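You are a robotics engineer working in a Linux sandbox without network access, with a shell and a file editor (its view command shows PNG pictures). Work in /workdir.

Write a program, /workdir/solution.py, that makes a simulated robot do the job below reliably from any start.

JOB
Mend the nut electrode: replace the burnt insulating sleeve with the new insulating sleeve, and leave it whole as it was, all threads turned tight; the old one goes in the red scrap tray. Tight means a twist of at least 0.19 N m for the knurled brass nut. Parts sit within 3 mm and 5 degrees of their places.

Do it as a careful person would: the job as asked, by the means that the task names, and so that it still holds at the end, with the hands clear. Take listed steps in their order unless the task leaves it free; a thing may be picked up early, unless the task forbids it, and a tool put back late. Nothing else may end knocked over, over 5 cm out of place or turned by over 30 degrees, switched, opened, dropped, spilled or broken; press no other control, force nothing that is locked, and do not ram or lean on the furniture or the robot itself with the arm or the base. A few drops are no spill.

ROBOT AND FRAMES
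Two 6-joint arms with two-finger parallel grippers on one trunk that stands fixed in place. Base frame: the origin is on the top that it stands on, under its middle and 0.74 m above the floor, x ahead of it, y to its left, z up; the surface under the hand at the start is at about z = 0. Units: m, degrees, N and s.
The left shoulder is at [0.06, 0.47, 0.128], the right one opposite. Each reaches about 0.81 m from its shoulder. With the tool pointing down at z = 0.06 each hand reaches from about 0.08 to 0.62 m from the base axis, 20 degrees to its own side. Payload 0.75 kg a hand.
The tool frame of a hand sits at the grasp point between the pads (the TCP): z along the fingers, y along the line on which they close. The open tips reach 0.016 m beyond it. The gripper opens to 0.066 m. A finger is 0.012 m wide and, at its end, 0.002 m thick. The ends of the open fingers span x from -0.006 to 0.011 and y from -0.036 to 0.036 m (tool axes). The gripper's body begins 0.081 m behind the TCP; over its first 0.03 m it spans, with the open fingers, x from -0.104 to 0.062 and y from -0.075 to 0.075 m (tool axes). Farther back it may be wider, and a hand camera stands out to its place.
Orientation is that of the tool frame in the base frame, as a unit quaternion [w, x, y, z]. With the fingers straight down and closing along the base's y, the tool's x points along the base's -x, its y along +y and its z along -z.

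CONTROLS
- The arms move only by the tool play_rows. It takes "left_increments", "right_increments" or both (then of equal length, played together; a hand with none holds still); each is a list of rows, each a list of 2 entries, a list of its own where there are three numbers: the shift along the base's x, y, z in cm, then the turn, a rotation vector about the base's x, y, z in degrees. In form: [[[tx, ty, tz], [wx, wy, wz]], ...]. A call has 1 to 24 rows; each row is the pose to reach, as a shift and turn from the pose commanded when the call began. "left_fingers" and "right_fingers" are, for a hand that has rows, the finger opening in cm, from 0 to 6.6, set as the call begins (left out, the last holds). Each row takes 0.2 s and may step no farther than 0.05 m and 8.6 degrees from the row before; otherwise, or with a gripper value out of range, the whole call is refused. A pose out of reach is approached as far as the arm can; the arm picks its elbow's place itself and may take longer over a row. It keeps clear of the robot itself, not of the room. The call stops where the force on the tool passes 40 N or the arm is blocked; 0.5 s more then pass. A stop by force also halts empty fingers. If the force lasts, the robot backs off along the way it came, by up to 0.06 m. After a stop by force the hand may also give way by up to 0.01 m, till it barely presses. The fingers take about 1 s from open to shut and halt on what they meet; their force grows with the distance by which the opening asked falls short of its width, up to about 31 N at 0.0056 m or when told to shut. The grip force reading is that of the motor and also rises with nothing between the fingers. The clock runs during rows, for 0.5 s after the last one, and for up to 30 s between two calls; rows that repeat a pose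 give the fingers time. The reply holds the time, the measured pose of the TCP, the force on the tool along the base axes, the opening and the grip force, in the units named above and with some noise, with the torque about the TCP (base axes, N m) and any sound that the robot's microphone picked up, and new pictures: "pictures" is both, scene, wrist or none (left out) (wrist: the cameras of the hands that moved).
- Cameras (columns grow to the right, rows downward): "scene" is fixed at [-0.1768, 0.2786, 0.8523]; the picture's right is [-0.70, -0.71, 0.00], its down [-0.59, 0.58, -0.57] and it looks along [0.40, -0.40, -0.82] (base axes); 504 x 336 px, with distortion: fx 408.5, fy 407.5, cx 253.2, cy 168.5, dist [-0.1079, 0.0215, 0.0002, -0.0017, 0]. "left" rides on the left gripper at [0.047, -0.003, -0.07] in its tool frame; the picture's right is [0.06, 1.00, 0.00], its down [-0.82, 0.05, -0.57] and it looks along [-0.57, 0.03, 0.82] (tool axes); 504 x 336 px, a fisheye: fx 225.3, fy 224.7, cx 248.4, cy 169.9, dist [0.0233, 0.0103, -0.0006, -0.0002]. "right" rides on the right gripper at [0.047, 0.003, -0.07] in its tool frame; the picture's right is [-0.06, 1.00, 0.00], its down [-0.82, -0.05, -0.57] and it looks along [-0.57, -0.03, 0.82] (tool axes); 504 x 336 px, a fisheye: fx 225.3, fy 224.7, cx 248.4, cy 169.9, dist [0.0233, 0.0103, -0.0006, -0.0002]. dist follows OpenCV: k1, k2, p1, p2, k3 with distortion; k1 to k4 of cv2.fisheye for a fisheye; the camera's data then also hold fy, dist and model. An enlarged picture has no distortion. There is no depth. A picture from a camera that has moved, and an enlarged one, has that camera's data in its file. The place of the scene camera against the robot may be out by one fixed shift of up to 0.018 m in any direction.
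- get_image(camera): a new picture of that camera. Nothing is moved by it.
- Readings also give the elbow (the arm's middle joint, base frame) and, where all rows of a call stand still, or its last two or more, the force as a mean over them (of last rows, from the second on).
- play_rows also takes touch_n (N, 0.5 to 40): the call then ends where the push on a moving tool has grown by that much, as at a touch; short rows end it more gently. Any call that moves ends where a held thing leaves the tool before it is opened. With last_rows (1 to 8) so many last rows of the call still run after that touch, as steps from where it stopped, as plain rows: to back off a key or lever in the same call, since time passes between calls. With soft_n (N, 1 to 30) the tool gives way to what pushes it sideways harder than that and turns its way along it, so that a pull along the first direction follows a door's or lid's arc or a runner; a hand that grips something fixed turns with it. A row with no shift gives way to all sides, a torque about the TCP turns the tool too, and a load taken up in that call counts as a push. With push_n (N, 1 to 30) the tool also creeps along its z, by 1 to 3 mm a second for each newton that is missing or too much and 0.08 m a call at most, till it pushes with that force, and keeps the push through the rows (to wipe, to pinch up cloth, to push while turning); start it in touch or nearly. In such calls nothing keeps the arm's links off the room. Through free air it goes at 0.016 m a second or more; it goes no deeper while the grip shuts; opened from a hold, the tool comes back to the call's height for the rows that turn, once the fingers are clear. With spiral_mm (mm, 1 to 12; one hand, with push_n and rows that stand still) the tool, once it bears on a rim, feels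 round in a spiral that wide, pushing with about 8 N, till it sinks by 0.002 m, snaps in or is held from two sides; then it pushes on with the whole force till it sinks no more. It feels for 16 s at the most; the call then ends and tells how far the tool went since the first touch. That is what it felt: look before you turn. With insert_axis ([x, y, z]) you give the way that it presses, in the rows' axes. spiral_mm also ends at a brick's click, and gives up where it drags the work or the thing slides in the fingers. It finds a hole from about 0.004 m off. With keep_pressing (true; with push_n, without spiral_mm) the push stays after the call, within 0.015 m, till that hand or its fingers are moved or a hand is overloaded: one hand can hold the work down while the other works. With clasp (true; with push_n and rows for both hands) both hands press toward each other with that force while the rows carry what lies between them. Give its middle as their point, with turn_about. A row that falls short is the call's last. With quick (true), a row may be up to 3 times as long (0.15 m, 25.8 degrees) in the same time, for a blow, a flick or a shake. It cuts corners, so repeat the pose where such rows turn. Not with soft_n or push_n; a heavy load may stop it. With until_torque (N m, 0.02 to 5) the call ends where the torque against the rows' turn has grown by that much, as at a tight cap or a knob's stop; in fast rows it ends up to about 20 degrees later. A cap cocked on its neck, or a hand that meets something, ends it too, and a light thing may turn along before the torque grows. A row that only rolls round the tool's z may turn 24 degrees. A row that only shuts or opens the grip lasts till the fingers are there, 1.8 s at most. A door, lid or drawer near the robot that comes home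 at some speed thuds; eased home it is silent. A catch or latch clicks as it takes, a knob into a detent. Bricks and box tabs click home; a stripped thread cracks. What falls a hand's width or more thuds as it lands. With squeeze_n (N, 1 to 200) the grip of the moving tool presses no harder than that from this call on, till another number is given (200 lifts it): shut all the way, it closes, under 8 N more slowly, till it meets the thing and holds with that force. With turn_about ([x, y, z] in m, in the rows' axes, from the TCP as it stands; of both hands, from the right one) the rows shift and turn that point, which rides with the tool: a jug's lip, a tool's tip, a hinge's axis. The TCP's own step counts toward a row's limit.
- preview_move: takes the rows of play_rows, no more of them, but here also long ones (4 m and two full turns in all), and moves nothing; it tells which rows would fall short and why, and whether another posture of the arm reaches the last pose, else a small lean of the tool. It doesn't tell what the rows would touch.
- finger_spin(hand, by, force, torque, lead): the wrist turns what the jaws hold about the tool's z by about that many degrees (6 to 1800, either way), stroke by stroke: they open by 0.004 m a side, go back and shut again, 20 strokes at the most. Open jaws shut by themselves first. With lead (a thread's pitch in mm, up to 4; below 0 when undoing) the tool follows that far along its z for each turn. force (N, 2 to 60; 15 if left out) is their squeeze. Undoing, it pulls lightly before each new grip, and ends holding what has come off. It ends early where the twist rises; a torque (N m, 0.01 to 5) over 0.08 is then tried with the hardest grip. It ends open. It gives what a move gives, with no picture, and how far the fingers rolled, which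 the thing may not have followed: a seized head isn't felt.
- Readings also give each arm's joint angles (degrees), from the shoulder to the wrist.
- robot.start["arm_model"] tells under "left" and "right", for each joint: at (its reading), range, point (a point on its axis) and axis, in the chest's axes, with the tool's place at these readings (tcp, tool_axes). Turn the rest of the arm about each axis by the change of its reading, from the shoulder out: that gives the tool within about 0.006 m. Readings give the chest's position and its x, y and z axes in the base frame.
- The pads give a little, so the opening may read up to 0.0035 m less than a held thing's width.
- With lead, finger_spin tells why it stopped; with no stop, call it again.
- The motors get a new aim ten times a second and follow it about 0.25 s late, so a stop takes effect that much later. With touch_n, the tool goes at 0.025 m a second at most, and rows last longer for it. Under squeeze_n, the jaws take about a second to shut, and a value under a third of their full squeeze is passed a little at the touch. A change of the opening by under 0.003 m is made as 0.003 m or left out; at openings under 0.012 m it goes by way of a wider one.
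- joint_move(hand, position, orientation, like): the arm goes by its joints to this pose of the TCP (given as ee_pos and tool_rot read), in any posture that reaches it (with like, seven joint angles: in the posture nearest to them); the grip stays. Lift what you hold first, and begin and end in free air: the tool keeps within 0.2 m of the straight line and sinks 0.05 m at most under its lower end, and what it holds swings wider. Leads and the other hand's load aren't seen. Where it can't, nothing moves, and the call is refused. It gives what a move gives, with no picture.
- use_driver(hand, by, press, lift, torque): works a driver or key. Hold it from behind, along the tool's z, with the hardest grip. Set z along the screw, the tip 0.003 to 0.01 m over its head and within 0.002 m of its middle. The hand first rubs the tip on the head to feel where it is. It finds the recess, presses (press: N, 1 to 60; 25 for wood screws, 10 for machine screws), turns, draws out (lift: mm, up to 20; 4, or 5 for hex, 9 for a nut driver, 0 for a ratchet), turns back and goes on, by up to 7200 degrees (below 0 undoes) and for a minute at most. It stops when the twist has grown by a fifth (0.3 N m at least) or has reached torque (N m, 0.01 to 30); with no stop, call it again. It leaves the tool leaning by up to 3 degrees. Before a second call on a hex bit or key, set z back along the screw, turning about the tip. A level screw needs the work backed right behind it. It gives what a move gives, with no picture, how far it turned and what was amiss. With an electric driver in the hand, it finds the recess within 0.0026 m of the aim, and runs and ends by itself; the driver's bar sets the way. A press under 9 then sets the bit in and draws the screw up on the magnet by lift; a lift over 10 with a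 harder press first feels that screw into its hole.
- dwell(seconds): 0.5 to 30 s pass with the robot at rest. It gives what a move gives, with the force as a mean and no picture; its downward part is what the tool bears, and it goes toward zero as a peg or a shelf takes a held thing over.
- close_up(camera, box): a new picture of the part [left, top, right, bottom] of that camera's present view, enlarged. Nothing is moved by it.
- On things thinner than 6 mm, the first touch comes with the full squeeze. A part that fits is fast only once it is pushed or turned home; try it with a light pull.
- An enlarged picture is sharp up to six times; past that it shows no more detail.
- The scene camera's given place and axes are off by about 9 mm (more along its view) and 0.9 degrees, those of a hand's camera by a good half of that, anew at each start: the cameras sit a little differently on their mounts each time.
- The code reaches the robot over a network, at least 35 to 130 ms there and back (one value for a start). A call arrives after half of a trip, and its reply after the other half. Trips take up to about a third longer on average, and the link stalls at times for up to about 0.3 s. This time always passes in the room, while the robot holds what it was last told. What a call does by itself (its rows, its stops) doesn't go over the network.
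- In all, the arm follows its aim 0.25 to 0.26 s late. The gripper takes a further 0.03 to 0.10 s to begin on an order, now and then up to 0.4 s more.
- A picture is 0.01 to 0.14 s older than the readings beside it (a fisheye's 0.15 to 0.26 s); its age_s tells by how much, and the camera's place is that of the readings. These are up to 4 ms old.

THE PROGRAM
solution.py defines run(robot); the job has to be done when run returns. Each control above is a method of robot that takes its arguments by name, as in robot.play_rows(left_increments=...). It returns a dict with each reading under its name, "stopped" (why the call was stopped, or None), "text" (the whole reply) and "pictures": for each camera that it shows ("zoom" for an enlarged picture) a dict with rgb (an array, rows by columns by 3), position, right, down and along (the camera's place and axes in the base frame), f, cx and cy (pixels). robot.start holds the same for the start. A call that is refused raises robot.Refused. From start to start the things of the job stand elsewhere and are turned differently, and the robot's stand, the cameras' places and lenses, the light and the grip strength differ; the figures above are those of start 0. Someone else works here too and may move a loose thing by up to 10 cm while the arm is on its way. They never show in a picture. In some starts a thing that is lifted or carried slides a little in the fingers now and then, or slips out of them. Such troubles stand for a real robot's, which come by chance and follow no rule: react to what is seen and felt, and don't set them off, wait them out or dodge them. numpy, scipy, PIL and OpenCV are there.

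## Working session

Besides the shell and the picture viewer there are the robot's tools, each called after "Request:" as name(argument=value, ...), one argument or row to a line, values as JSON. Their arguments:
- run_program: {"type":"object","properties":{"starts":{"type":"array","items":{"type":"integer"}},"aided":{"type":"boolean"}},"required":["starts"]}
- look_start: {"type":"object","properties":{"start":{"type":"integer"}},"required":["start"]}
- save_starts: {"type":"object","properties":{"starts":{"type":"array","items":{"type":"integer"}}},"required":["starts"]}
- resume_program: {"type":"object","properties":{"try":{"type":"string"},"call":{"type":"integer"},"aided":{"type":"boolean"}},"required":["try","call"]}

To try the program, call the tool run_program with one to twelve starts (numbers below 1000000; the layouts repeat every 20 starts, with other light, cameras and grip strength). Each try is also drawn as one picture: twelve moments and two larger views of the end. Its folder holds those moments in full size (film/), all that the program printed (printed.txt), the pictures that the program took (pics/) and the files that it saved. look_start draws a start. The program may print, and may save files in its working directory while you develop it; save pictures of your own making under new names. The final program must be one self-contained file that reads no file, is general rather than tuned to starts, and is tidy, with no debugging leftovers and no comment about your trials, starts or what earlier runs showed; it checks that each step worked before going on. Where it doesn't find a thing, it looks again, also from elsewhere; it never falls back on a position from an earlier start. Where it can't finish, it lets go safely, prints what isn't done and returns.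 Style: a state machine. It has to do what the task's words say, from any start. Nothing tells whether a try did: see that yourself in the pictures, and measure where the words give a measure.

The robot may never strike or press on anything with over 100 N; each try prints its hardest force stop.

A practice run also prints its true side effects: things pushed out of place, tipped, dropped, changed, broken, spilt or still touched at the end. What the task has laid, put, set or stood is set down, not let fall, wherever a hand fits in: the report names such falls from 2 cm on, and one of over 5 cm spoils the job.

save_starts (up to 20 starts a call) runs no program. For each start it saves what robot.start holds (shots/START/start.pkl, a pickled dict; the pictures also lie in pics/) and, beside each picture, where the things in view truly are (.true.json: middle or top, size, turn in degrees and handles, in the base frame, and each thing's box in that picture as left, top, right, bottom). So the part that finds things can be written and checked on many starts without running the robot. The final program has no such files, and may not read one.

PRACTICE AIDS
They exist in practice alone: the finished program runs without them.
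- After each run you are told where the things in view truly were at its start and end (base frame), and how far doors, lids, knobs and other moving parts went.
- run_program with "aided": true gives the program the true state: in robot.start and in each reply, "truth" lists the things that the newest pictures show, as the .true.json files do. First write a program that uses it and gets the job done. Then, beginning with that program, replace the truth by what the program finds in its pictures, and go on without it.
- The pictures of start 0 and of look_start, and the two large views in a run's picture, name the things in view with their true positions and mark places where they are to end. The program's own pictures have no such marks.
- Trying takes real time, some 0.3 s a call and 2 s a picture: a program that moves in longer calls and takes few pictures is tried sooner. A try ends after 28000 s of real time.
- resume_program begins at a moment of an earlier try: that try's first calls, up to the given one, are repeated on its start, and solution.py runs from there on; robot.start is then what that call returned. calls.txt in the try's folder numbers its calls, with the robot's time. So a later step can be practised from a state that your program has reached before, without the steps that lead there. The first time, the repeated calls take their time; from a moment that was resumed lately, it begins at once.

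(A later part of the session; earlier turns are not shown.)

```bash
            raise Trouble(f"the {self.side} hand can't reach {goal[:3, 3].round(3)}")
        self.sweep(joints, **options)

    def step(self, goal, point, rise):
        """Rise or sink a little, and steer a point of the tool onto the upright line through its goal.
        The joints stick and jump, so small errors are left alone. Returns which joints moved."""
        tool, jacobian = self.chain.forward(self.joints + self.offsets)
        here, before = carry(tool, point), self.joints
        jacobian[:3] += np.cross(jacobian[3:].T, here - tool[:3, 3]).T
        axes = np.kron(np.eye(2), turn(-UP * self.outward(here)))
        error = axes @ np.r_[carry(goal, point) - here, step_between(tool, goal)[3:]]
        error *= np.abs(error) > np.r_[0.5 * MM, 0.5 * MM, 0, 0.8 * DEG, 0.8 * DEG, 2.5 * DEG]
        error = np.r_[0.8 * error[:2], rise, 0.6 * error[3:]]
        used = np.ones(6, bool)
        if not error[[1, 3]].any():
            used[[0, 3]], self.way[[0, 3]], self.extra[[0, 3]] = False, 0, 0
        weights = 1 / np.r_[0.2 * MM, 0.2 * MM, 0.5 * MM, 0.5 * DEG, 0.5 * DEG, 1.5 * DEG]
        worth_reversing = np.array([0.12, 0.3, 0.1, 0.05, 0, 1]) * DEG
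        for _ in range(3):
            change = np.linalg.lstsq(axes @ jacobian * used * weights[:, None], error * weights)[0]
            used &= (change * self.way > 0) | (np.abs(change) > worth_reversing)
        self.follow([self.joints + change * used])
        return (self.joints - before) * self.way > 0.05 * DEG

    def glide(self, goal, point, stride=4 * MM, force=5.0):
        """Go up or down to a tool pose in short steered steps. False if something is in the way."""
        target = carry(goal, point)
        sense = np.sign(target[2] - carry(self.tool, point)[2])
        pushes, short = [-2.0 * sense], 0.0
        for _ in range(60):
            height = carry(self.tool, point)[2]
            left = (target[2] - height) * sense
            if left < 0.8 * MM:
                return True
            wanted = min(left, stride) + short
            moved = self.step(goal, point, wanted * sense)
            made = (carry(self.tool, point)[2] - height) * sense
            resisted = (np.median(pushes[-3:]) - self.push) * sense
            if resisted > force and made < 0.7 * wanted or wanted - made > 8 * MM:
                return False
            if resisted < 0.5 * force:
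                self.learn(np.where(moved, 0.4, 1.0))
                pushes.append(self.push)
                short = 0.0
            else:
                short = np.clip(wanted - made, 0.0, 3 * MM)
        return False

    def settle(self, goal, point, within=0.7 * MM):
        """Steer a point of the tool to its goal nearby, in free air."""
        for _ in range(5):
            miss = carry(goal, point) - carry(self.tool, point)
            rise = miss[2] * (abs(miss[2]) > 2 * MM)
            if np.linalg.norm(miss[:2]) < within and not rise:
                return
            self.learn(np.where(self.step(goal, point, rise), 0.4, 1.0))

    def wiggle(self, radius):
        """Swing the wrist round in a spiral, so that what it presses on a rim finds the hole."""
        shares = np.arange(1, 21) / 20
        swings = np.zeros((20, 6))
        swings[:, 3:5] = (radius * shares * np.array([np.cos(6 * np.pi * shares), np.sin(6 * np.pi * shares)])).T
        self.play(list(self.aim + swings) + [self.aim] * 2)

    def roll(self, angle, **options):
        """Turn the last joint alone, so that the tool keeps its axis."""
        count = int(1 + abs(angle) / (20 * DEG))
        steps = np.arange(1, count + 1)[:, None] / count * np.r_[np.zeros(5), angle]
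        self.way[5] = np.sign(angle)
        self.play(list(self.aim + steps) + [self.aim + steps[-1]], **options)

    def grip(self, opening, **options):
        self.play([self.aim] * 2, opening, **options)
'''
open(p,'w').write(s)
E
cat > src/50_bench.py <<'E'

# ---------------------------------------------------------------- what is where

CELL = 5 * MM
TABLE_CORNER = np.array([-0.1, -0.6])
TABLE_CELLS = np.dstack(np.mgrid[:160, :240, :1][..., 0]) * CELL + np.r_[TABLE_CORNER, 0]
TRUNK = [(0, 0, 0.055, 0.06), (0, 0, 0.03, 1.0)]
MARGIN = 20 * MM


class Bench:
    """What is known of the things on the table, and of the room between them."""

    def __init__(self):
        self.calibration = Calibration()
        self.old = Thing("burnt sleeve", "black", SLEEVE, seat=50, tip=26, width=17)
        self.new = Thing("new sleeve", "orange", SLEEVE, seat=50, tip=26, width=17)
        self.pin = Thing("guide pin", "black", PIN, seat=68, tip=35, width=7.5)
        self.head = Thing("copper head", "copper", HEAD, seat=70, tip=18, width=26)
        self.nut = Thing("brass nut", "brass", NUT, seat=60, tip=5, width=43)
        self.ring = Thing("spatter ring", "white", RING, seat=80, tip=4, width=50.5)
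        self.holder = Thing("pin holder", "grey", HOLDER)
        self.tray = Thing("scrap tray", "red", TRAY)
        self.mended = [self.new, self.pin, self.head, self.nut, self.ring]
        self.stack = [self.old] + self.mended[1:]
        self.things = [self.tray, self.holder, self.old] + self.mended
        self.bare = np.zeros(TABLE_CELLS.shape[:2], bool)
        self.room = np.zeros(self.bare.shape)

    def axis(self, height=0.0):
        return self.calibration.electrode[:3, 3] + UP * height

    def pose_of(self, thing):
        return frame(self.axis(thing.seat)) if thing in self.stack else thing.pose

    def placed(self, but=None):
        """The things whose places are known, each with its pose."""
        poses = [(thing, self.pose_of(thing)) for thing in self.things if thing is not but]
        return [(thing, pose) for thing, pose in poses if pose is not None]

    def top(self):
        return max([BODY_TOP] + [part.seat + part.height for part in self.stack])

    def posts(self, but=None):
        """Upright cylinders (x, y, radius, top) that hold all known obstacles."""
        posts = TRUNK + [(*self.axis()[:2], 0.02, BODY_TOP)]
        posts += [(*carry(self.calibration.electrode, (0, y, 0))[:2], 0.055, 0.015) for y in (-0.028, 0.028)]
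        for thing, pose in self.placed(but):
            points = carry(pose, thing.outline())
            middle = points.mean(0)
            posts.append((*middle[:2], flat_distance(points, middle).max(), points[:, 2].max()))
        return np.array(posts)

    def note_table(self, scan):
        """Add the bare table in a picture to the map, and find each cell's distance from the large
        areas that are neither bare nor known."""
        self.bare |= scan.shows("table", TABLE_CELLS.reshape(-1, 3)).reshape(self.bare.shape)
        unknown = ~self.bare
        for x, y, radius, _ in self.posts():
            unknown &= flat_distance(TABLE_CELLS, (x, y, 0)) > radius
        disc = cv2.getStructuringElement(cv2.MORPH_ELLIPSE, (13, 13))
        unknown = cv2.morphologyEx(unknown.astype(np.uint8), cv2.MORPH_OPEN, disc)
        outside, inside = (cv2.distanceTransform(m, cv2.DIST_L2, 5) for m in (1 - unknown, unknown))
        self.room = np.clip(outside - inside, -30, 60) * CELL

    def room_at(self, points):
        cells = np.clip((points[..., :2] - TABLE_CORNER) / CELL + 0.5, 0, np.array(self.room.shape) - 1).astype(int)
        return self.room[cells[..., 0], cells[..., 1]]

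    def gaps(self, points, posts):
        """The points' least distance from each post, and from the unknown areas. What stands on
        those is taken to lean back like the leaflet."""
        beside = flat_distance(points[:, None, :2], posts[:, :2]) - posts[:, 2]
        above = points[:, 2:] - posts[:, 3]
        apart = np.hypot(np.maximum(beside, 0), np.maximum(above, 0)) + np.minimum(np.maximum(beside, above), 0)
        return np.r_[apart.min(0), 0.9 * (self.room_at(points) + 0.5 * points[:, 2]).min()]

    def free_spot(self, arm, near):
        """A bare spot for a part, in easy reach, with room for the hand, as near to a place as may be."""
        cells = TABLE_CELLS[cv2.erode(self.bare.astype(np.uint8), np.ones((13, 13), np.uint8)) > 0]
        if not len(cells):
            raise Trouble("no bare table is known")
        posts = self.posts()
        beside = flat_distance(cells[:, None, :2], posts[:, :2]) - posts[:, 2]
        wanted = np.interp(posts[:, 3], [0.015, 0.04, 0.065, 0.09], [0.045, 0.065, 0.07, 0.11])
        reach = arm.reach(cells)
        lacks = np.c_[wanted - beside, 0.09 - self.room_at(cells), 0.28 - reach, reach - 0.49]
        return cells[np.argmin(flat_distance(cells, near) + 10 * np.maximum(lacks, 0).sum(1))]
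E
cat > src/60_hand.py <<'E'

# ---------------------------------------------------------------- looking and handling

PADS = np.array([3.5, 0, 16.4]) * MM
WIDEST = 0.066
FULL_SQUEEZE = 200
GOOD_FIT = 0.55
LOOKOUTS = [(0.33, 65, 0), (0.33, 35, 0), (0.31, 85, -40), (0.41, 62, 70), (0.41, 62, -70), (0.36, 15, 0)]
LOOKOUT_HEIGHT = 0.32


class Hand(Arm):
    """An arm that looks at the things on the bench and handles them."""

    def __init__(self, robot, side, bench):
        super().__init__(robot, side, bench.calibration)
        self.bench = bench
        self.load, self.hold = None, None
        self.tint = None

    # ---- looking

    def zoom(self, points, margin=6):
        """An enlarged picture from the hand camera that holds these points."""
        pixels = self.lens.project(carry(inverse(self.camera), points))
        low = np.clip(pixels.min(0) - margin, 0, self.lens.size - 40)
        high = np.clip(pixels.max(0) + margin, low + 40, self.lens.size)
        reply = self.robot.close_up(camera=self.side, box=[int(v) for v in np.r_[low, high]])
        return View(reply["pictures"]["zoom"])

    def scan(self):
        view = View(self.robot.get_image(camera=self.side)["pictures"][self.side])
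        scan = Scan(view, self.camera, self.tint)
        self.tint = scan.tint
        return scan

    def solids(self, but=None):
        """The fingers, the load and the things on the bench, in the camera frame."""
        back, tool = inverse(self.camera), inverse(self.mount)
        solids = [(thing.shapes, back @ pose) for thing, pose in self.bench.placed(but)
                  if thing is not self.bench.tray]
        if self.load not in (None, but):
            solids.append((self.load.shapes, tool @ self.hold))
        return solids + [(finger_shapes(self.opening), tool)]

    def measure_fingers(self):
        """Calibrate the camera's mount on the fingers."""
        tips = [(x, side * (self.opening / 2 + 0.012), z) for x, z in ((0.01, 0.018), (-0.01, -0.005))
                for side in (1, -1)]
        view, guess = self.zoom(carry(self.tool, tips), 14), inverse(self.mount)
        fit = best_of(fit_model(view, finger_shapes(self.opening), guess, spread(5 * MM, 0.4 * DEG), search=0.012,
                                start=shifted(guess, unit(guess[:3, 3]) * depth * MM))
                      for depth in (-6, -3, 0, 3, 6))
        if fit.support > 0.7:
            self.calibration.update(lambda: inverse(self.mount), fit)
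        return fit.support > 0.7

    def measure_plate(self, search=3 * MM, tilts=(0,), guess=None):
        """Calibrate the arm on the electrode's base. False if it does not show where expected."""
        guess = self.calibration.electrode if guess is None else guess
        corners = [(x * MM, y * MM, 0.01) for x, y in rectangle(47, 62)]
        view = self.zoom(carry(guess, np.vstack([corners, drum(0.02 + search, 0.05, 0.1)])), 6 + search / MM)
        back = inverse(self.camera)
        on_base = inverse(back @ self.calibration.electrode)
        stack = [(part.shapes, frame(UP * part.seat)) for part in self.bench.stack]
        others = [(shapes, pose) for shapes, pose in self.solids() if flat_distance((on_base @ pose)[:3, 3], 0) > 1e-6]
        trust = spread(0.01 + search, 2 * DEG + np.ptp(tilts) * DEG)
        fit = best_of(fit_model(view, BASE, back @ guess, trust, others, search, riders=stack,
                                start=back @ guess @ frame(axes=turn([a * DEG, b * DEG, 0])))
                      for a in tilts for b in tilts)
        if fit.support > 0.65:
            self.calibration.loosen(self.slot)
            self.calibration.update(lambda: inverse(self.camera) @ self.calibration.electrode, fit)
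        return fit.support > 0.65

    def find_plate(self):
        """Look for the electrode's blue base from where the hand is, and calibrate the arm on it."""
        blobs = [blob for blob in self.scan().blobs("blue") if 0.003 < blob.area(0.012) < 0.02]
        for blob in sorted(blobs, key=lambda blob: -blob.bordered)[:3]:
            middle, _, along = blob.rectangle(0.012)
            guess = frame(middle, turn(UP * (along % np.pi - np.pi / 2)))
            self.calibration.suppose(guess)
            if self.measure_plate(0.015, (-4, 0, 4), guess):
                return True
        return False

    def measure(self, thing, guess, search, tilt=0.4 * DEG, depth=1.5 * MM):
        """A thing's pose, from a picture of the place where it is expected; None if it isn't there."""
        view = self.zoom(carry(guess, thing.outline(search + 0.012 * (thing is self.bench.nut))))
        back = inverse(self.camera)
        others = self.solids(thing) + [(BASE, back @ self.calibration.electrode)]
        trust = spread([search, search, depth], tilt, back[:3, :3])
        rises, leans = np.arange(-1, 2) * 1.3 * depth, np.arange(-1, 2) * tilt if tilt > 2 * DEG else [0]
        starts = [nudged(guess, np.r_[UP * rise, self.tool[:3, 1] * angle]) for rise in rises for angle in leans]
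        fit = best_of(fit_model(view, thing.shapes, back @ guess, trust, others, search, back @ start)
                      for start in starts)
        pose = self.camera @ fit.pose
        return frame(pose[:3, 3], swing(UP, pose[:3, 2])) if fit.support > GOOD_FIT else None

    def measure_load(self):
        """See how the load sits in the fingers now."""
        for search, tilt, depth in ((2 * MM, 1.5 * DEG, 1.5 * MM), (6 * MM, 8 * DEG, 5 * MM)):
            pose = self.measure(self.load, self.tool @ self.hold, search, tilt, depth)
            if pose is not None:
                self.hold = inverse(self.tool) @ pose
                return
        raise Trouble(f"the {self.load.name} doesn't show in the fingers")

    def look_for(self, thing, scan):
        """Look for a thing among the patches of its colour, and note its pose if it is found."""
        height, size = thing.height / 2, 2 * thing.radius * np.hypot(1.5 * thing.radius, 0.6 * thing.height)
        blobs = [(abs(np.log(blob.area(height) / size)), blob) for blob in scan.blobs(thing.colour)]
        blobs = [(misfit - blob.bordered, blob) for misfit, blob in blobs if misfit < 1.3 and blob.bordered > 0.25]
        for _, blob in sorted(blobs, key=lambda entry: entry[0])[:3]:
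            middle, sides, _ = blob.rectangle(height)
            if thing is self.bench.tray:
                thing.pose = frame(middle) if 0.095 < sides[0] < 0.145 and 0.115 < sides[1] < 0.165 else None
            else:
                thing.pose = self.measure(thing, frame(middle), 0.01, depth=3 * MM)
            if thing.pose is not None:
                thing.pose = frame(thing.pose[:3, 3] * [1, 1, 0])
                return True
        return False

    # ---- getting about

    def lookout(self, reach, inward, twist=0):
        """A pose high over the table, so many degrees round from straight ahead toward the middle."""
        angle = -np.sign(self.chain.shoulder[1]) * DEG
        place = self.chain.shoulder + reach * turn(UP * inward * angle)[:, 0]
        return pointing_down(np.r_[place[:2], LOOKOUT_HEIGHT], (inward + twist) * angle)

    def rise_to_lookout(self, **options):
        self.travel(self.lookout(0.33, abs(self.outward(self.tool[:3, 3])) / DEG), **options)

    def retire(self):
        self.rise_to_lookout()
        self.move(self.lookout(*LOOKOUTS[-1]))

    def gaps(self, tool, opening, posts):
        points = hand_points(opening)
        if self.load:
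            points = np.vstack([points, carry(self.hold, self.load.outline())])
        return self.bench.gaps(carry(tool, points), posts)

    def travel(self, goal, **options):
        """Go to a pose by the lowest way that keeps clear of everything."""
        start, end = self.tool, self.joints_for(goal)
        if end is None:
            raise Trouble(f"the {self.side} hand can't reach {goal[:3, 3].round(3)}")
        opening, posts = max(self.opening, options.get("fingers", 0)), self.bench.posts()
        wanted = np.minimum(np.minimum(*(self.gaps(p, opening, posts) for p in (start, goal))), MARGIN)
        routes = []
        for height in np.arange(min(start[2, 3], goal[2, 3]), LOOKOUT_HEIGHT + 0.02, 0.015):
            stops = [self.joints_for(shifted(p, UP * (height - p[2, 3]))) for p in (start, goal)
                     if height > p[2, 3] + 0.004] + [end]
            if any(stop is None for stop in stops):
                continue
            path = np.vstack([np.linspace(a, b, 14) for a, b in zip([self.joints] + stops, stops)])
            gaps = np.min([self.gaps(self.chain.pose(q + self.offsets), opening, posts) for q in path], axis=0)
            routes.append((np.maximum(wanted - gaps, 0).sum(), stops))
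            if routes[-1][0] < 3 * MM:
                break
        for stop in min(routes, key=lambda route: route[0])[1]:
            self.sweep(stop, **options)

    def best_pose(self, pose_for, place, opening, but=None):
        """Of the tool poses for all headings at a place, the one that leaves the hand most room."""
        posts, costs = self.bench.posts(but), []
        for twist in np.arange(-105, 106, 15) * DEG:
            tool = pose_for(self.outward(place) + twist)
            if self.joints_for(tool) is not None:
                lacks = np.maximum(1.5 * MARGIN - self.gaps(tool, opening, posts), 0)
                costs.append(((lacks ** 2).sum() + (6 * MM * twist) ** 2, tool))
        if not costs:
            raise Trouble(f"the {self.side} hand can't reach {place.round(3)}")
        return min(costs, key=lambda entry: entry[0])[1]

    # ---- handling

    def gripping(self, part, pose, yaw):
        """The tool pose that has an upright part between the pads."""
        return pointing_down(carry(pose, UP * part.tip), yaw) @ frame(-PADS)

    def placing(self, place, yaw):
        """The tool pose that has the load upright with its foot at a place."""
        tool = pointing_down((0, 0, 0), yaw)
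        tool = frame(axes=swing((tool @ self.hold)[:3, 2], UP) @ tool[:3, :3])
        return shifted(tool, place - (tool @ self.hold)[:3, 3])

    @property
    def foot(self):
        return (self.tool @ self.hold)[:3, 3]

    def slide_to(self, place, **options):
        """Bring the load's foot straight up or down to a place. False if something is in the way."""
        return self.glide(self.placing(place, heading(self.tool)), self.hold[:3, 3], **options)

    def shut_on(self, part, pose, squeeze=FULL_SQUEEZE):
        self.grip(0.0, squeeze_n=squeeze)
        if abs(self.opening - part.width) > 3.5 * MM:
            opening = self.opening
            self.let_go()
            raise Trouble(f"the fingers shut to {opening / MM:.0f} mm, not on the {part.name}")
        self.load, self.hold = part, inverse(self.tool) @ pose
        self.hold[1, 3] = 0.0

    def let_go(self):
        """Stop pressing and open the fingers a little."""
        self.load = None
        self.follow([self.joints])
        self.grip(min(self.opening + 0.016, WIDEST), squeeze_n=FULL_SQUEEZE)

    def rise(self, height):
        self.move(shifted(self.tool, UP * height))

    def reach_for(self, part):
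        """Bring the open fingers round a part, going by a close look at it. Returns its pose."""
        bench, pose = self.bench, self.bench.pose_of(part)
        fitted = part in bench.stack
        opening = min(part.width + 0.024, WIDEST)
        yaw = heading(self.best_pose(lambda yaw: self.gripping(part, pose, yaw), pose[:3, 3], opening, part))
        for _ in range(3):
            self.travel(shifted(self.gripping(part, pose, yaw), UP * (part.height - part.tip + 0.014)), fingers=opening)
            if fitted and not self.measure_plate():
                raise Trouble("the electrode's base doesn't show")
            guess = bench.pose_of(part) if fitted else pose
            seen = self.measure(part, guess, 2 * MM if fitted else 12 * MM)
            if seen is None:
                raise Missing(part)
            pose = frame(np.r_[seen[:2, 3], guess[2, 3]])
            if not fitted:
                part.pose = pose
            if flat_distance(carry(self.tool, PADS), pose[:3, 3]) < 5 * MM:
                break
        goal = self.gripping(part, pose, yaw)
        self.glide(goal, PADS)
        if carry(self.tool, PADS)[2] - carry(goal, PADS)[2] > 3 * MM:
            raise Trouble(f"the fingers met something on the way down to the {part.name}")
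        return pose

    def draw_out(self, place, height):
        """Draw the load up a shaft at a place till its foot is that high."""
        if not self.slide_to(np.r_[place[:2], height], force=7.0):
            raise Trouble(f"the {self.load.name} sticks")

    def hover(self, place, height):
        """Bring the load that high over a place, with the hand turned so as to fit down there."""
        yaw = heading(self.best_pose(lambda yaw: self.placing(place, yaw), place, self.opening + 0.016))
        self.travel(self.placing(np.r_[place[:2], height], yaw))

    def set_down(self, place):
        """Lower the load till it stands at a place."""
        self.slide_to(place - UP * 7 * MM)
        if abs(self.foot[2] - place[2]) > 6 * MM:
            raise Trouble(f"the {self.load.name} stopped {(self.foot[2] - place[2]) / MM:.0f} mm off its place")

    def press_home(self, seat):
        """Lower the load onto its seat, wiggling it in where it catches. False if it won't go."""
        for radius in np.array([0.8, 1.2, 1.6, 2.0, 0]) * DEG:
            self.slide_to(seat - UP * 6 * MM)
            if self.foot[2] - seat[2] < 4 * MM:
                return True
            if radius:
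                self.wiggle(radius)
        return False
E
cat > src/70_job.py <<'E'

# ---------------------------------------------------------------- the job

STROKE = 320 * DEG
SNUG_TWIST = 0.24
TIGHT_TWIST = 0.42
TRIES = 4
TIPS = np.array([0, 0, PADS[2]])


class Job:
    """The state machine. Each state is a method that returns the next state, or None at the end."""

    def __init__(self, robot):
        self.robot, self.bench = robot, Bench()
        self.hands = [Hand(robot, side, self.bench) for side in SIDES]
        self.hand = None
        self.part = None
        self.scrapped, self.tight, self.done = False, True, False
        self.failures = {}

    def run(self):
        state = self.wake
        while state:
            try:
                state = state()
            except (Trouble, self.robot.Refused) as trouble:
                state = self.after(state, trouble)

    def after(self, state, trouble):
        """The state that follows one that failed."""
        print(f"{state.__name__}: {trouble}")
        if isinstance(trouble, Missing):
            self.lose(trouble.thing)
        step = state.__name__, self.part
        self.failures[step] = self.failures.get(step, 0) + 1
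        if state == self.finish:
            return self.report
        return self.recover if self.failures[step] < TRIES and state != self.wake else self.finish

    def lose(self, thing):
        thing.pose = None

    def use(self, hand):
        """Make this the working hand, with the other one out of the way."""
        if self.hand not in (None, hand):
            self.hand.retire()
        if self.hand is not hand:
            self.hand = hand
            hand.move(hand.lookout(*LOOKOUTS[0]))
        return hand

    def hand_for(self, *places):
        """The hand that has least far to stretch for these places; the working one if there is little in it."""
        return self.use(min(self.hands, key=lambda hand: hand.reach(places).max() - 0.015 * (hand is self.hand)))

    def missing(self):
        return [thing for thing in self.bench.things
                if self.bench.pose_of(thing) is None and not (self.hand and thing is self.hand.load)]

    def wanted_next(self):
        """The part that belongs on the electrode next, if it is ready for one."""
        stack, mended = self.bench.stack, self.bench.mended
        return mended[len(stack)] if self.scrapped and stack == mended[:len(stack)] != mended else None

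    # ---- states

    def wake(self):
        """Draw both hands back out of each other's way."""
        for hand in self.hands:
            hand.anchor()
            hand.move(hand.lookout(0.33, abs(hand.outward(hand.tool[:3, 3])) / DEG))
            hand.move(hand.lookout(*LOOKOUTS[-1]))
        self.uncalibrated = list(self.hands)
        return self.choose

    def calibrate(self):
        """Find the electrode with one hand, calibrate that hand on it, and survey its side of the table."""
        hand, bench = self.use(self.uncalibrated[0]), self.bench
        for opening in (0.04, 0.025, 0.055):
            hand.grip(opening)
            if hand.measure_fingers():
                break
        for lookout in LOOKOUTS:
            hand.move(hand.lookout(*lookout), fingers=WIDEST)
            if hand.find_plate():
                break
        else:
            raise Trouble("the electrode is nowhere to be seen")
        for twist in (-55 * DEG, 55 * DEG):
            hand.move(pointing_down(bench.axis(bench.top() + 0.05), hand.outward(bench.axis()) + twist))
            if not hand.measure_plate(0.008, (-1.5, 1.5)):
                raise Trouble("the electrode's base doesn't show from near by")
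        for lookout in LOOKOUTS[:2]:
            hand.move(hand.lookout(*lookout))
            self.look_round()
        self.uncalibrated.remove(hand)
        return self.choose

    def look_round(self):
        scan = self.hand.scan()
        for thing in self.missing():
            self.hand.look_for(thing, scan)
        self.bench.note_table(scan)

    def choose(self):
        """Pick the next step from what is where."""
        bench = self.bench
        if self.uncalibrated:
            return self.calibrate
        if self.missing():
            return self.search
        if self.hand.load:
            self.part = self.hand.load
            if self.part is bench.old:
                return self.scrap
            if self.part is self.wanted_next():
                return self.fit
            return self.holster if self.part is bench.pin else self.park
        if bench.stack != bench.mended[:len(bench.stack)]:
            self.part = bench.stack[-1]
            return self.unscrew if self.part is bench.nut else self.take_off
        if bench.nut in bench.stack and not self.tight:
            self.part = bench.nut
            return self.tighten
        self.part = self.wanted_next() if self.scrapped else bench.old
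        return self.pick_up if self.part else self.inspect

    def search(self):
        """Look for what is missing, from more and more places."""
        hands = [self.hand] if self.hand.load else sorted(self.hands, key=lambda hand: hand is not self.hand)
        for hand in hands:
            self.use(hand).rise_to_lookout(**({} if hand.load else {"fingers": WIDEST}))
            for lookout in [None] + LOOKOUTS:
                if lookout:
                    hand.move(hand.lookout(*lookout))
                self.look_round()
                if not self.missing():
                    return self.choose
        raise Trouble("can't find the " + " and the ".join(thing.name for thing in self.missing()))

    def take_off(self):
        """Lift the top part off the electrode."""
        bench, part = self.bench, self.part
        goal = {bench.pin: bench.holder, bench.old: bench.tray}.get(part)
        hand = self.hand_for(bench.axis(), goal.pose[:3, 3] if goal else bench.axis())
        hand.shut_on(part, hand.reach_for(part))
        return self.lift_clear

    def lift_clear(self):
        bench, hand = self.bench, self.hand
        if hand.load in bench.stack:
            bench.stack.remove(hand.load)
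        hand.measure_load()
        guided = [part.seat + part.height for part in bench.stack if part is not bench.pin]
        if hand.load is bench.head:
            guided.append(bench.top() - 0.008)
        hand.draw_out(bench.axis(), max([BODY_TOP] + guided) + 3 * MM)
        hand.move(hand.placing(bench.axis(bench.top() + 0.014), heading(hand.tool)))
        return self.choose

    def turn_to(self, roll, height):
        """Put the open fingers round the nut at this height, with the wrist at this angle."""
        hand = self.hand
        hand.roll(roll - hand.aim[5])
        goal = pointing_down(self.bench.axis(height + self.bench.nut.tip + TIPS[2]), heading(hand.tool))
        if hand.tool[2, 3] > goal[2, 3] + 6 * MM:
            hand.glide(goal, TIPS)
        hand.settle(goal, TIPS)

    def unscrew(self):
        """Turn the nut stroke by stroke till it lifts off its thread."""
        bench, nut = self.bench, self.bench.nut
        hand = self.hand_for(bench.axis())
        hand.travel(pointing_down(bench.axis(0.115), hand.outward(bench.axis())), fingers=0.06)
        seen = hand.measure_plate() and hand.measure(nut, bench.pose_of(nut), 2 * MM, depth=3 * MM)
        if seen is None or seen is False:
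            raise Missing(nut)
        height, self.tight = np.clip(seen[2, 3], nut.seat, nut.seat + THREAD_LENGTH), False
        for _ in range(8):
            self.turn_to(-STROKE / 2, height)
            hand.shut_on(nut, frame(bench.axis(height)))
            hand.roll(20 * DEG)
            hand.roll(STROKE - 20 * DEG)
            height = min(height + THREAD_PITCH * STROKE / (2 * np.pi), nut.seat + THREAD_LENGTH)
            if height > nut.seat + 0.6 * THREAD_LENGTH and hand.slide_to(bench.axis(hand.foot[2] + 7 * MM)):
                return self.lift_clear
            hand.let_go()
        raise Trouble("the nut doesn't come off")

    def park(self):
        """Stand the load on a free spot of the table."""
        hand, part = self.hand, self.part
        spot = self.bench.free_spot(hand, self.bench.axis())
        hand.hover(spot, 0.022)
        hand.measure_load()
        hand.set_down(spot)
        return self.leave(frame(hand.foot * [1, 1, 0]))

    def leave(self, pose):
        """Let go of the load, and see that it stays where it was put."""
        hand, part = self.hand, self.part
        hand.let_go()
        part.pose = pose
        hand.rise(part.height - part.tip + 0.018)
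        seen = hand.measure(part, pose, 4 * MM)
        if seen is None:
            raise Missing(part)
        part.pose = frame(np.r_[seen[:2, 3], pose[2, 3]])
        return self.choose

    def holster(self):
        """Stand the pin in its holder."""
        hand, holder = self.hand, self.bench.holder
        for _ in range(3):
            hand.hover(holder.pose[:3, 3] + UP * HOLDER_FLOOR, holder.height + 0.018)
            seen = hand.measure(holder, holder.pose, 12 * MM)
            if seen is None:
                raise Missing(holder)
            holder.pose = frame(seen[:3, 3] * [1, 1, 0])
            if flat_distance(hand.foot, seen[:3, 3]) < 5 * MM:
                break
        hand.measure_load()
        seat = holder.pose[:3, 3] + UP * HOLDER_FLOOR
        if not hand.press_home(seat):
            raise Trouble("the pin doesn't go into its holder")
        return self.leave(frame(seat))

    def scrap(self):
        """Stand the burnt sleeve in the tray."""
        hand, tray = self.hand, self.bench.tray
        middle = tray.pose[:3, 3]
        spot = middle + turn(UP * hand.outward(middle))[:, 0] * np.clip(0.3 - hand.reach(middle), 0, 0.03) + UP * 4 * MM
        hand.hover(spot, tray.height + 0.014)
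        scan, around = hand.scan(), spot + circle(0.016, 24)
        in_sight = ~hidden_by(hand.solids(), carry(inverse(hand.camera), around))
        if scan.shows("red", around[in_sight]).sum() < max(0.75 * in_sight.sum(), 5):
            raise Missing(tray)
        hand.measure_load()
        hand.set_down(spot)
        self.part.pose = frame(np.r_[hand.foot[:2], spot[2]])
        hand.let_go()
        self.scrapped = True
        hand.rise(0.035)
        return self.choose

    def pick_up(self):
        """Take a part from the table, or the pin from its holder."""
        bench, part = self.bench, self.part
        goal = bench.tray.pose[:3, 3] if part is bench.old else bench.axis()
        hand = self.hand_for(part.pose[:3, 3], goal)
        pose = hand.reach_for(part)
        hand.shut_on(part, pose)
        part.pose = None
        if part is bench.pin:
            hand.draw_out(pose[:3, 3], bench.holder.height + 4 * MM)
        hand.rise(0.015)
        return self.choose

    def fit(self):
        """Put the load in its place on the electrode."""
        bench, hand, part = self.bench, self.hand, self.part
        rest = part.seat + THREAD_LENGTH * (part is bench.nut)
        hand.hover(bench.axis(rest), bench.top() + 0.014)
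        if not hand.measure_plate():
            raise Trouble("the electrode's base doesn't show")
        hand.measure_load()
        if not hand.press_home(bench.axis(rest)):
            raise Trouble(f"the {part.name} doesn't go home")
        hand.let_go()
        bench.stack.append(part)
        hand.rise(part.height - part.tip + 0.018)
        seen = hand.measure(part, frame(bench.axis(rest)), 2 * MM, 1.5 * DEG)
        if seen is None or abs(seen[2, 3] - rest) > 4 * MM:
            raise Missing(part)
        return self.choose

    def tighten(self):
        """Run the nut down with a grip that slips before the thread can suffer, and turn it tight."""
        bench, nut = self.bench, self.bench.nut
        hand = self.hand_for(bench.axis())
        hand.travel(pointing_down(bench.axis(0.115), hand.outward(bench.axis())), fingers=0.06)
        height, squeeze = nut.seat + THREAD_LENGTH, 10
        for _ in range(9):
            self.turn_to(STROKE / 2, height)
            hand.shut_on(nut, frame(bench.axis(height)), squeeze)
            hand.step(hand.tool, TIPS, -2 * MM)
            snug = 0
            while hand.aim[5] > 5 * DEG - STROKE / 2 and not self.tight:
                hand.roll(-min(5 * DEG if hand.twist > SNUG_TWIST else 64 * DEG, hand.aim[5] + STROKE / 2))
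                snug = snug + 1 if hand.twist > SNUG_TWIST else 0
                self.tight = snug > 1 and hand.twist > TIGHT_TWIST
                if snug > 4 and not self.tight:
                    snug, squeeze = 1, min(squeeze + 4, 30)
                    hand.grip(0.0, squeeze_n=squeeze)
            hand.let_go()
            height = max(height - THREAD_PITCH * STROKE / (2 * np.pi), nut.seat)
            if self.tight:
                break
        hand.rise(0.035)
        hand.roll(-hand.aim[5])
        seen = hand.measure_plate() and hand.measure(nut, bench.pose_of(nut), 2 * MM, depth=3 * MM)
        if not self.tight or seen is None or seen is False or seen[2, 3] - nut.seat > 2.5 * MM:
            self.tight = False
            raise Trouble("the nut isn't tight on its seat")
        return self.choose

    def inspect(self):
        self.done = True
        return self.finish

    def recover(self):
        """After trouble, see what the hand holds, and take it up into free air."""
        hand = self.hand
        if hand.load:
            hand.grip(0.0)
            if abs(hand.opening - hand.load.width) > 4 * MM:
                hand.load = None
        if hand.tool[2, 3] < 0.2:
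            clear = self.bench.top() + 0.014 if flat_distance(hand.tool[:3, 3], self.bench.axis()) < 0.04 else 0.05
            hand.rise(max(clear - (hand.foot if hand.load else carry(hand.tool, TIPS))[2], 0.005))
        if hand.adrift:
            hand.anchor()
        return self.choose

    def finish(self):
        """Put down whatever is still held, and take the hands away."""
        if self.hand:
            if self.hand.load:
                self.part = self.hand.load
                self.recover()
                self.park()
            self.hand.retire()
        return self.report

    def report(self):
        bench = self.bench
        undone = [f"the {part.name} isn't fitted" for part in bench.mended if part not in bench.stack]
        undone += ["the burnt sleeve isn't in the tray"] * (not self.scrapped) + ["the nut isn't tight"] * (not self.tight)
        print("The electrode is mended." if self.done else "Not done: " + "; ".join(undone or ["the last check failed"]))


def run(robot):
    Job(robot).run()
E
python3 - <<'E'
p='/workdir/src/40_arm.py'; s=open(p).read()
s=s.replace('''    """A step did not work."""
''','''    """A step did not work."""


class Missing(Trouble):
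    def __init__(self, thing):
        super().__init__(f"the {thing.name} isn't where it should be")
        self.thing = thing
''')
s=s.replace('''    def linearise(self''','''    def suppose(self, electrode):
        """Take this for the electrode's pose, unless that has been measured already."""
        if self.covariance[26, 26] > (10 * DEG) ** 2:
            self.state[24:] = *electrode[:2, 3], np.arctan2(electrode[1, 0], electrode[0, 0])

    def loosen(self, slot):
        """Allow for the change of an arm's offsets with posture and load."""
        self.covariance[slot:slot + 6, slot:slot + 6] += np.eye(6) * (0.02 * DEG) ** 2

    def linearise(self''')
open(p,'w').write(s)
p='/workdir/src/20_vision.py'; s=open(p).read()
s=s.replace('''def fit_model(view, shapes, guess, trust, others=(), search=0.0, start=None):
    """Fit a model's edges to a picture. All poses are in the camera frame; trust is the
    information matrix of the guess, and others are the solids that may hide the model."""
    pose = guess if start is None else start
''','''def best_of(fits):
    return max(fits, key=lambda fit: fit.support)


def fit_model(view, shapes, guess, trust, others=(), search=0.0, start=None, riders=()):
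    """Fit a model's edges to a picture. Poses are in the camera frame, and trust is the information
    matrix of the guess. The others may hide the model, and so may the riders, which sit on it."""

    def edges(pose):
        return visible_edges(view, shapes, pose, list(others) + [(s, pose @ at) for s, at in riders])

    pose = guess if start is None else start
''')
s=s.replace("points, pixels, normals, _ = visible_edges(view, shapes, pose, others)","points, pixels, normals, _ = edges(pose)")
open(p,'w').write(s)
E
cat > dev/logger.py <<'E'

import pickle, time, traceback, sys, copy
np.set_printoptions(precision=2, suppress=True, linewidth=170)
LOG=[]; SNAP={}; DEV={'note':{}}
TRUE={'burnt sleeve':'burnt insulating sleeve','new sleeve':'new insulating sleeve','guide pin':'black guide pin','copper head':'copper head','brass nut':'knurled brass nut','spatter ring':'white spatter ring','pin holder':'pin holder','scrap tray':'red scrap tray'}
def mmdeg(v): return np.r_[v[:3]*1000,v[3:]/DEG]
def extra(r): return [l for l in r['text'].split('\n') if l and not any(l.startswith(a) for a in ('time','left_','right_','chest','left joints','right joints','stops so','hardest'))]
class Logged:
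    def __init__(s,robot):
        s._r=robot; s.start=robot.start; s.Refused=robot.Refused; s.truth={}; s.job=None; s.base=0; s.time=0
        LOG.append(('start',{},robot.start,{})); s.see(robot.start)
    def see(s,r):
        for t in r.get('truth',[]): s.truth[t['name']]=t
        s.time=r.get('time',s.time)
    def __getattr__(s,name):
        f=getattr(s._r,name)
        def g(**k):
            j=s.job; pre={a.side:dict(camera=a.camera,tool=a.tool,mount=a.mount,joints=a.joints,aim=a.aim,opening=a.opening,load=a.load and a.load.name,hold=a.hold,tint=a.tint) for a in j.hands}
            r=f(**k); s.see(r)
            if extra(r) and name=='play_rows': say('   !',extra(r))
            LOG.append((name,copy.deepcopy(k),r,dict(pre,note=dict(DEV['note']),E=j.bench.calibration.electrode,state=DEV.get('state'),placed={t.name:p for t,p in j.bench.placed()})))
            return r
        return g
def say(*a): print('%4d'%(len(LOG)-1+DEV['robot'].base),*a)
def truth(thing):
    t=DEV['robot'].truth.get(TRUE[thing.name]); return '' if not t else 'T %s z%s tilt %s'%(t['centre'][:2],t.get('foot_top_z',[0])[0],t.get('tilt'))
def wrap(cls,name,before=None,after=None):
    f=getattr(cls,name)
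    def g(self,*a,**k):
        c=before(self,*a,**k) if before else None
        r=f(self,*a,**k)
        if after: after(self,r,c,*a,**k)
        return r
    g.__name__=name; setattr(cls,name,g)
_best=best_of
def best_of(fits):
    f=_best(fits); DEV['fit']=f; return f
def _note(**k): DEV['note']=k
wrap(Hand,'measure',lambda h,t,g,*a,**k:_note(look=t.name,guess=g),lambda h,r,c,t,g,*a,**k:say('   see',t.name,'held' if h.load is t else '','%.2f'%DEV['fit'].support,mmdeg(step_between(frame(g[:3,3],swing(UP,g[:3,2])),h.camera@frame(DEV['fit'].pose[:3,3],h.camera[:3,:3].T@swing(UP,(h.camera@DEV['fit'].pose)[:3,2]))))[:5],'at',(h.camera@DEV['fit'].pose)[:3,3]*1000,truth(t)))
wrap(Hand,'measure_plate',lambda h,*a,**k:(_note(look='base'),inverse(h.camera)@h.calibration.electrode)[1],lambda h,r,c,*a,**k:say('   plate',h.side,'%.2f'%DEV['fit'].support,mmdeg(step_between(c,DEV['fit'].pose)),'E',h.bench.axis()[:2]*1000))
wrap(Hand,'measure_fingers',lambda h:_note(look='fingers'),lambda h,r,c:say('   fingers',h.side,'%.2f'%DEV['fit'].support))
wrap(Hand,'look_for',None,lambda h,r,c,t,s:say('   look for',t.name,r and t.pose[:2,3]*1000,truth(t)))
wrap(Hand,'shut_on',None,lambda h,r,c,t,*a,**k:say('   shut',t.name,'%.1f'%(h.opening*1000),'hold',h.hold[:3,3]*1000,'j',h.joints/DEG))
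wrap(Hand,'best_pose',None,lambda h,r,c,f,p,o,but=None:say('   heading %.0f twist %.0f'%(heading(r)/DEG,(heading(r)-h.outward(p))/DEG),'gap %.0f room gap %.0f'%(np.sort(h.gaps(r,o,h.bench.posts(but))[:-1])[0]*1000,h.gaps(r,o,h.bench.posts(but))[-1]*1000),'at',p*1000))
wrap(Arm,'glide',lambda h,*a,**k:len(LOG),lambda h,r,c,g,p,*a,**k:say('   glide',r,len(LOG)-c,'miss',(carry(h.tool,p)-carry(g,p))*1000,'push',h.push))
wrap(Arm,'wiggle',lambda h,r:h.tool[2,3],lambda h,r,c,rad:say('   WIGGLE %.1f sank %.1f'%(rad/DEG,(c-h.tool[2,3])*1000),'push',h.push))
wrap(Arm,'roll',None,lambda h,r,c,a,**k:h.load and say('   roll %.0f twist %.2f'%(a/DEG,h.twist),truth(h.load)))
def snapshot(j):
    r=j.robot; j.robot=None
    for h in j.hands: h.robot=None
    d=dict(bench=j.bench.__dict__,job=j.__dict__)
    import io
    class P(pickle.Pickler):
        def reducer_override(s,o):
            if type(o).__module__==Job.__module__ and type(o).__name__ in globals() and not isinstance(o,type) and not callable(o): return (dict,({'__class__':type(o).__name__},),None,None,iter(o.__dict__.items()))
            return NotImplemented
    b=io.BytesIO(); P(b).dump(j); j.robot=r
    for h in j.hands: h.robot=r
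    return b.getvalue()
def restore(data):
    memo={}
    def build(o):
        if id(o) in memo: return memo[id(o)]
        if isinstance(o,dict) and '__class__' in o:
            x=memo[id(o)]=object.__new__(globals()[o['__class__']]); x.__dict__.update({k:build(v) for k,v in o.items() if k!='__class__'}); return x
        if isinstance(o,list): x=memo[id(o)]=[]; x+=map(build,o); return x
        return o
    src=pickle.loads(data); return build(src)
STATES=[n for n,f in vars(Job).items() if callable(f) and f.__code__.co_argcount==1 and n not in ('run','missing','wanted_next','look_round','__init__')]
def _enter(n):
    def before(j):
        DEV['state']=n
        if n=='choose':
            f,j.failures=j.failures,{}; SNAP[len(LOG)-1+j.robot.base]=snapshot(j); j.failures=f
        else: say('==',n,j.part and j.part.name,'t=%.0f'%j.robot.time)
    return before
for _n in STATES: wrap(Job,_n,_enter(_n))
def run(robot):
    robot=DEV['robot']=Logged(robot); t0=time.time()
    try:
        if 'RESUME' in globals():
            import base64,zlib
            j=restore(zlib.decompress(base64.b64decode(RESUME[1]))); robot.base=RESUME[0]; j.robot=robot
            for h in j.hands: h.robot=robot
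            j.wake=j.choose
        else: j=Job(robot)
        robot.job=j
        if 'experiment' in globals(): experiment(j)
        else: j.run()
    except Exception: traceback.print_exc(file=sys.stdout)
    pickle.dump(LOG,open('log.pkl','wb')); pickle.dump(SNAP,open('snap.pkl','wb')); print('real time',round(time.time()-t0))
E
cat > dev/x_survey.py <<'E'
def experiment(j):
    s=j.wake()
    while j.uncalibrated: j.calibrate()
    if j.missing(): j.search()
    j.choose()
E
./mk.sh dev/x_survey.py; python3 -m pyflakes solution.py 2>/dev/null | head
```

```text
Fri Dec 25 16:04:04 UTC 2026
```

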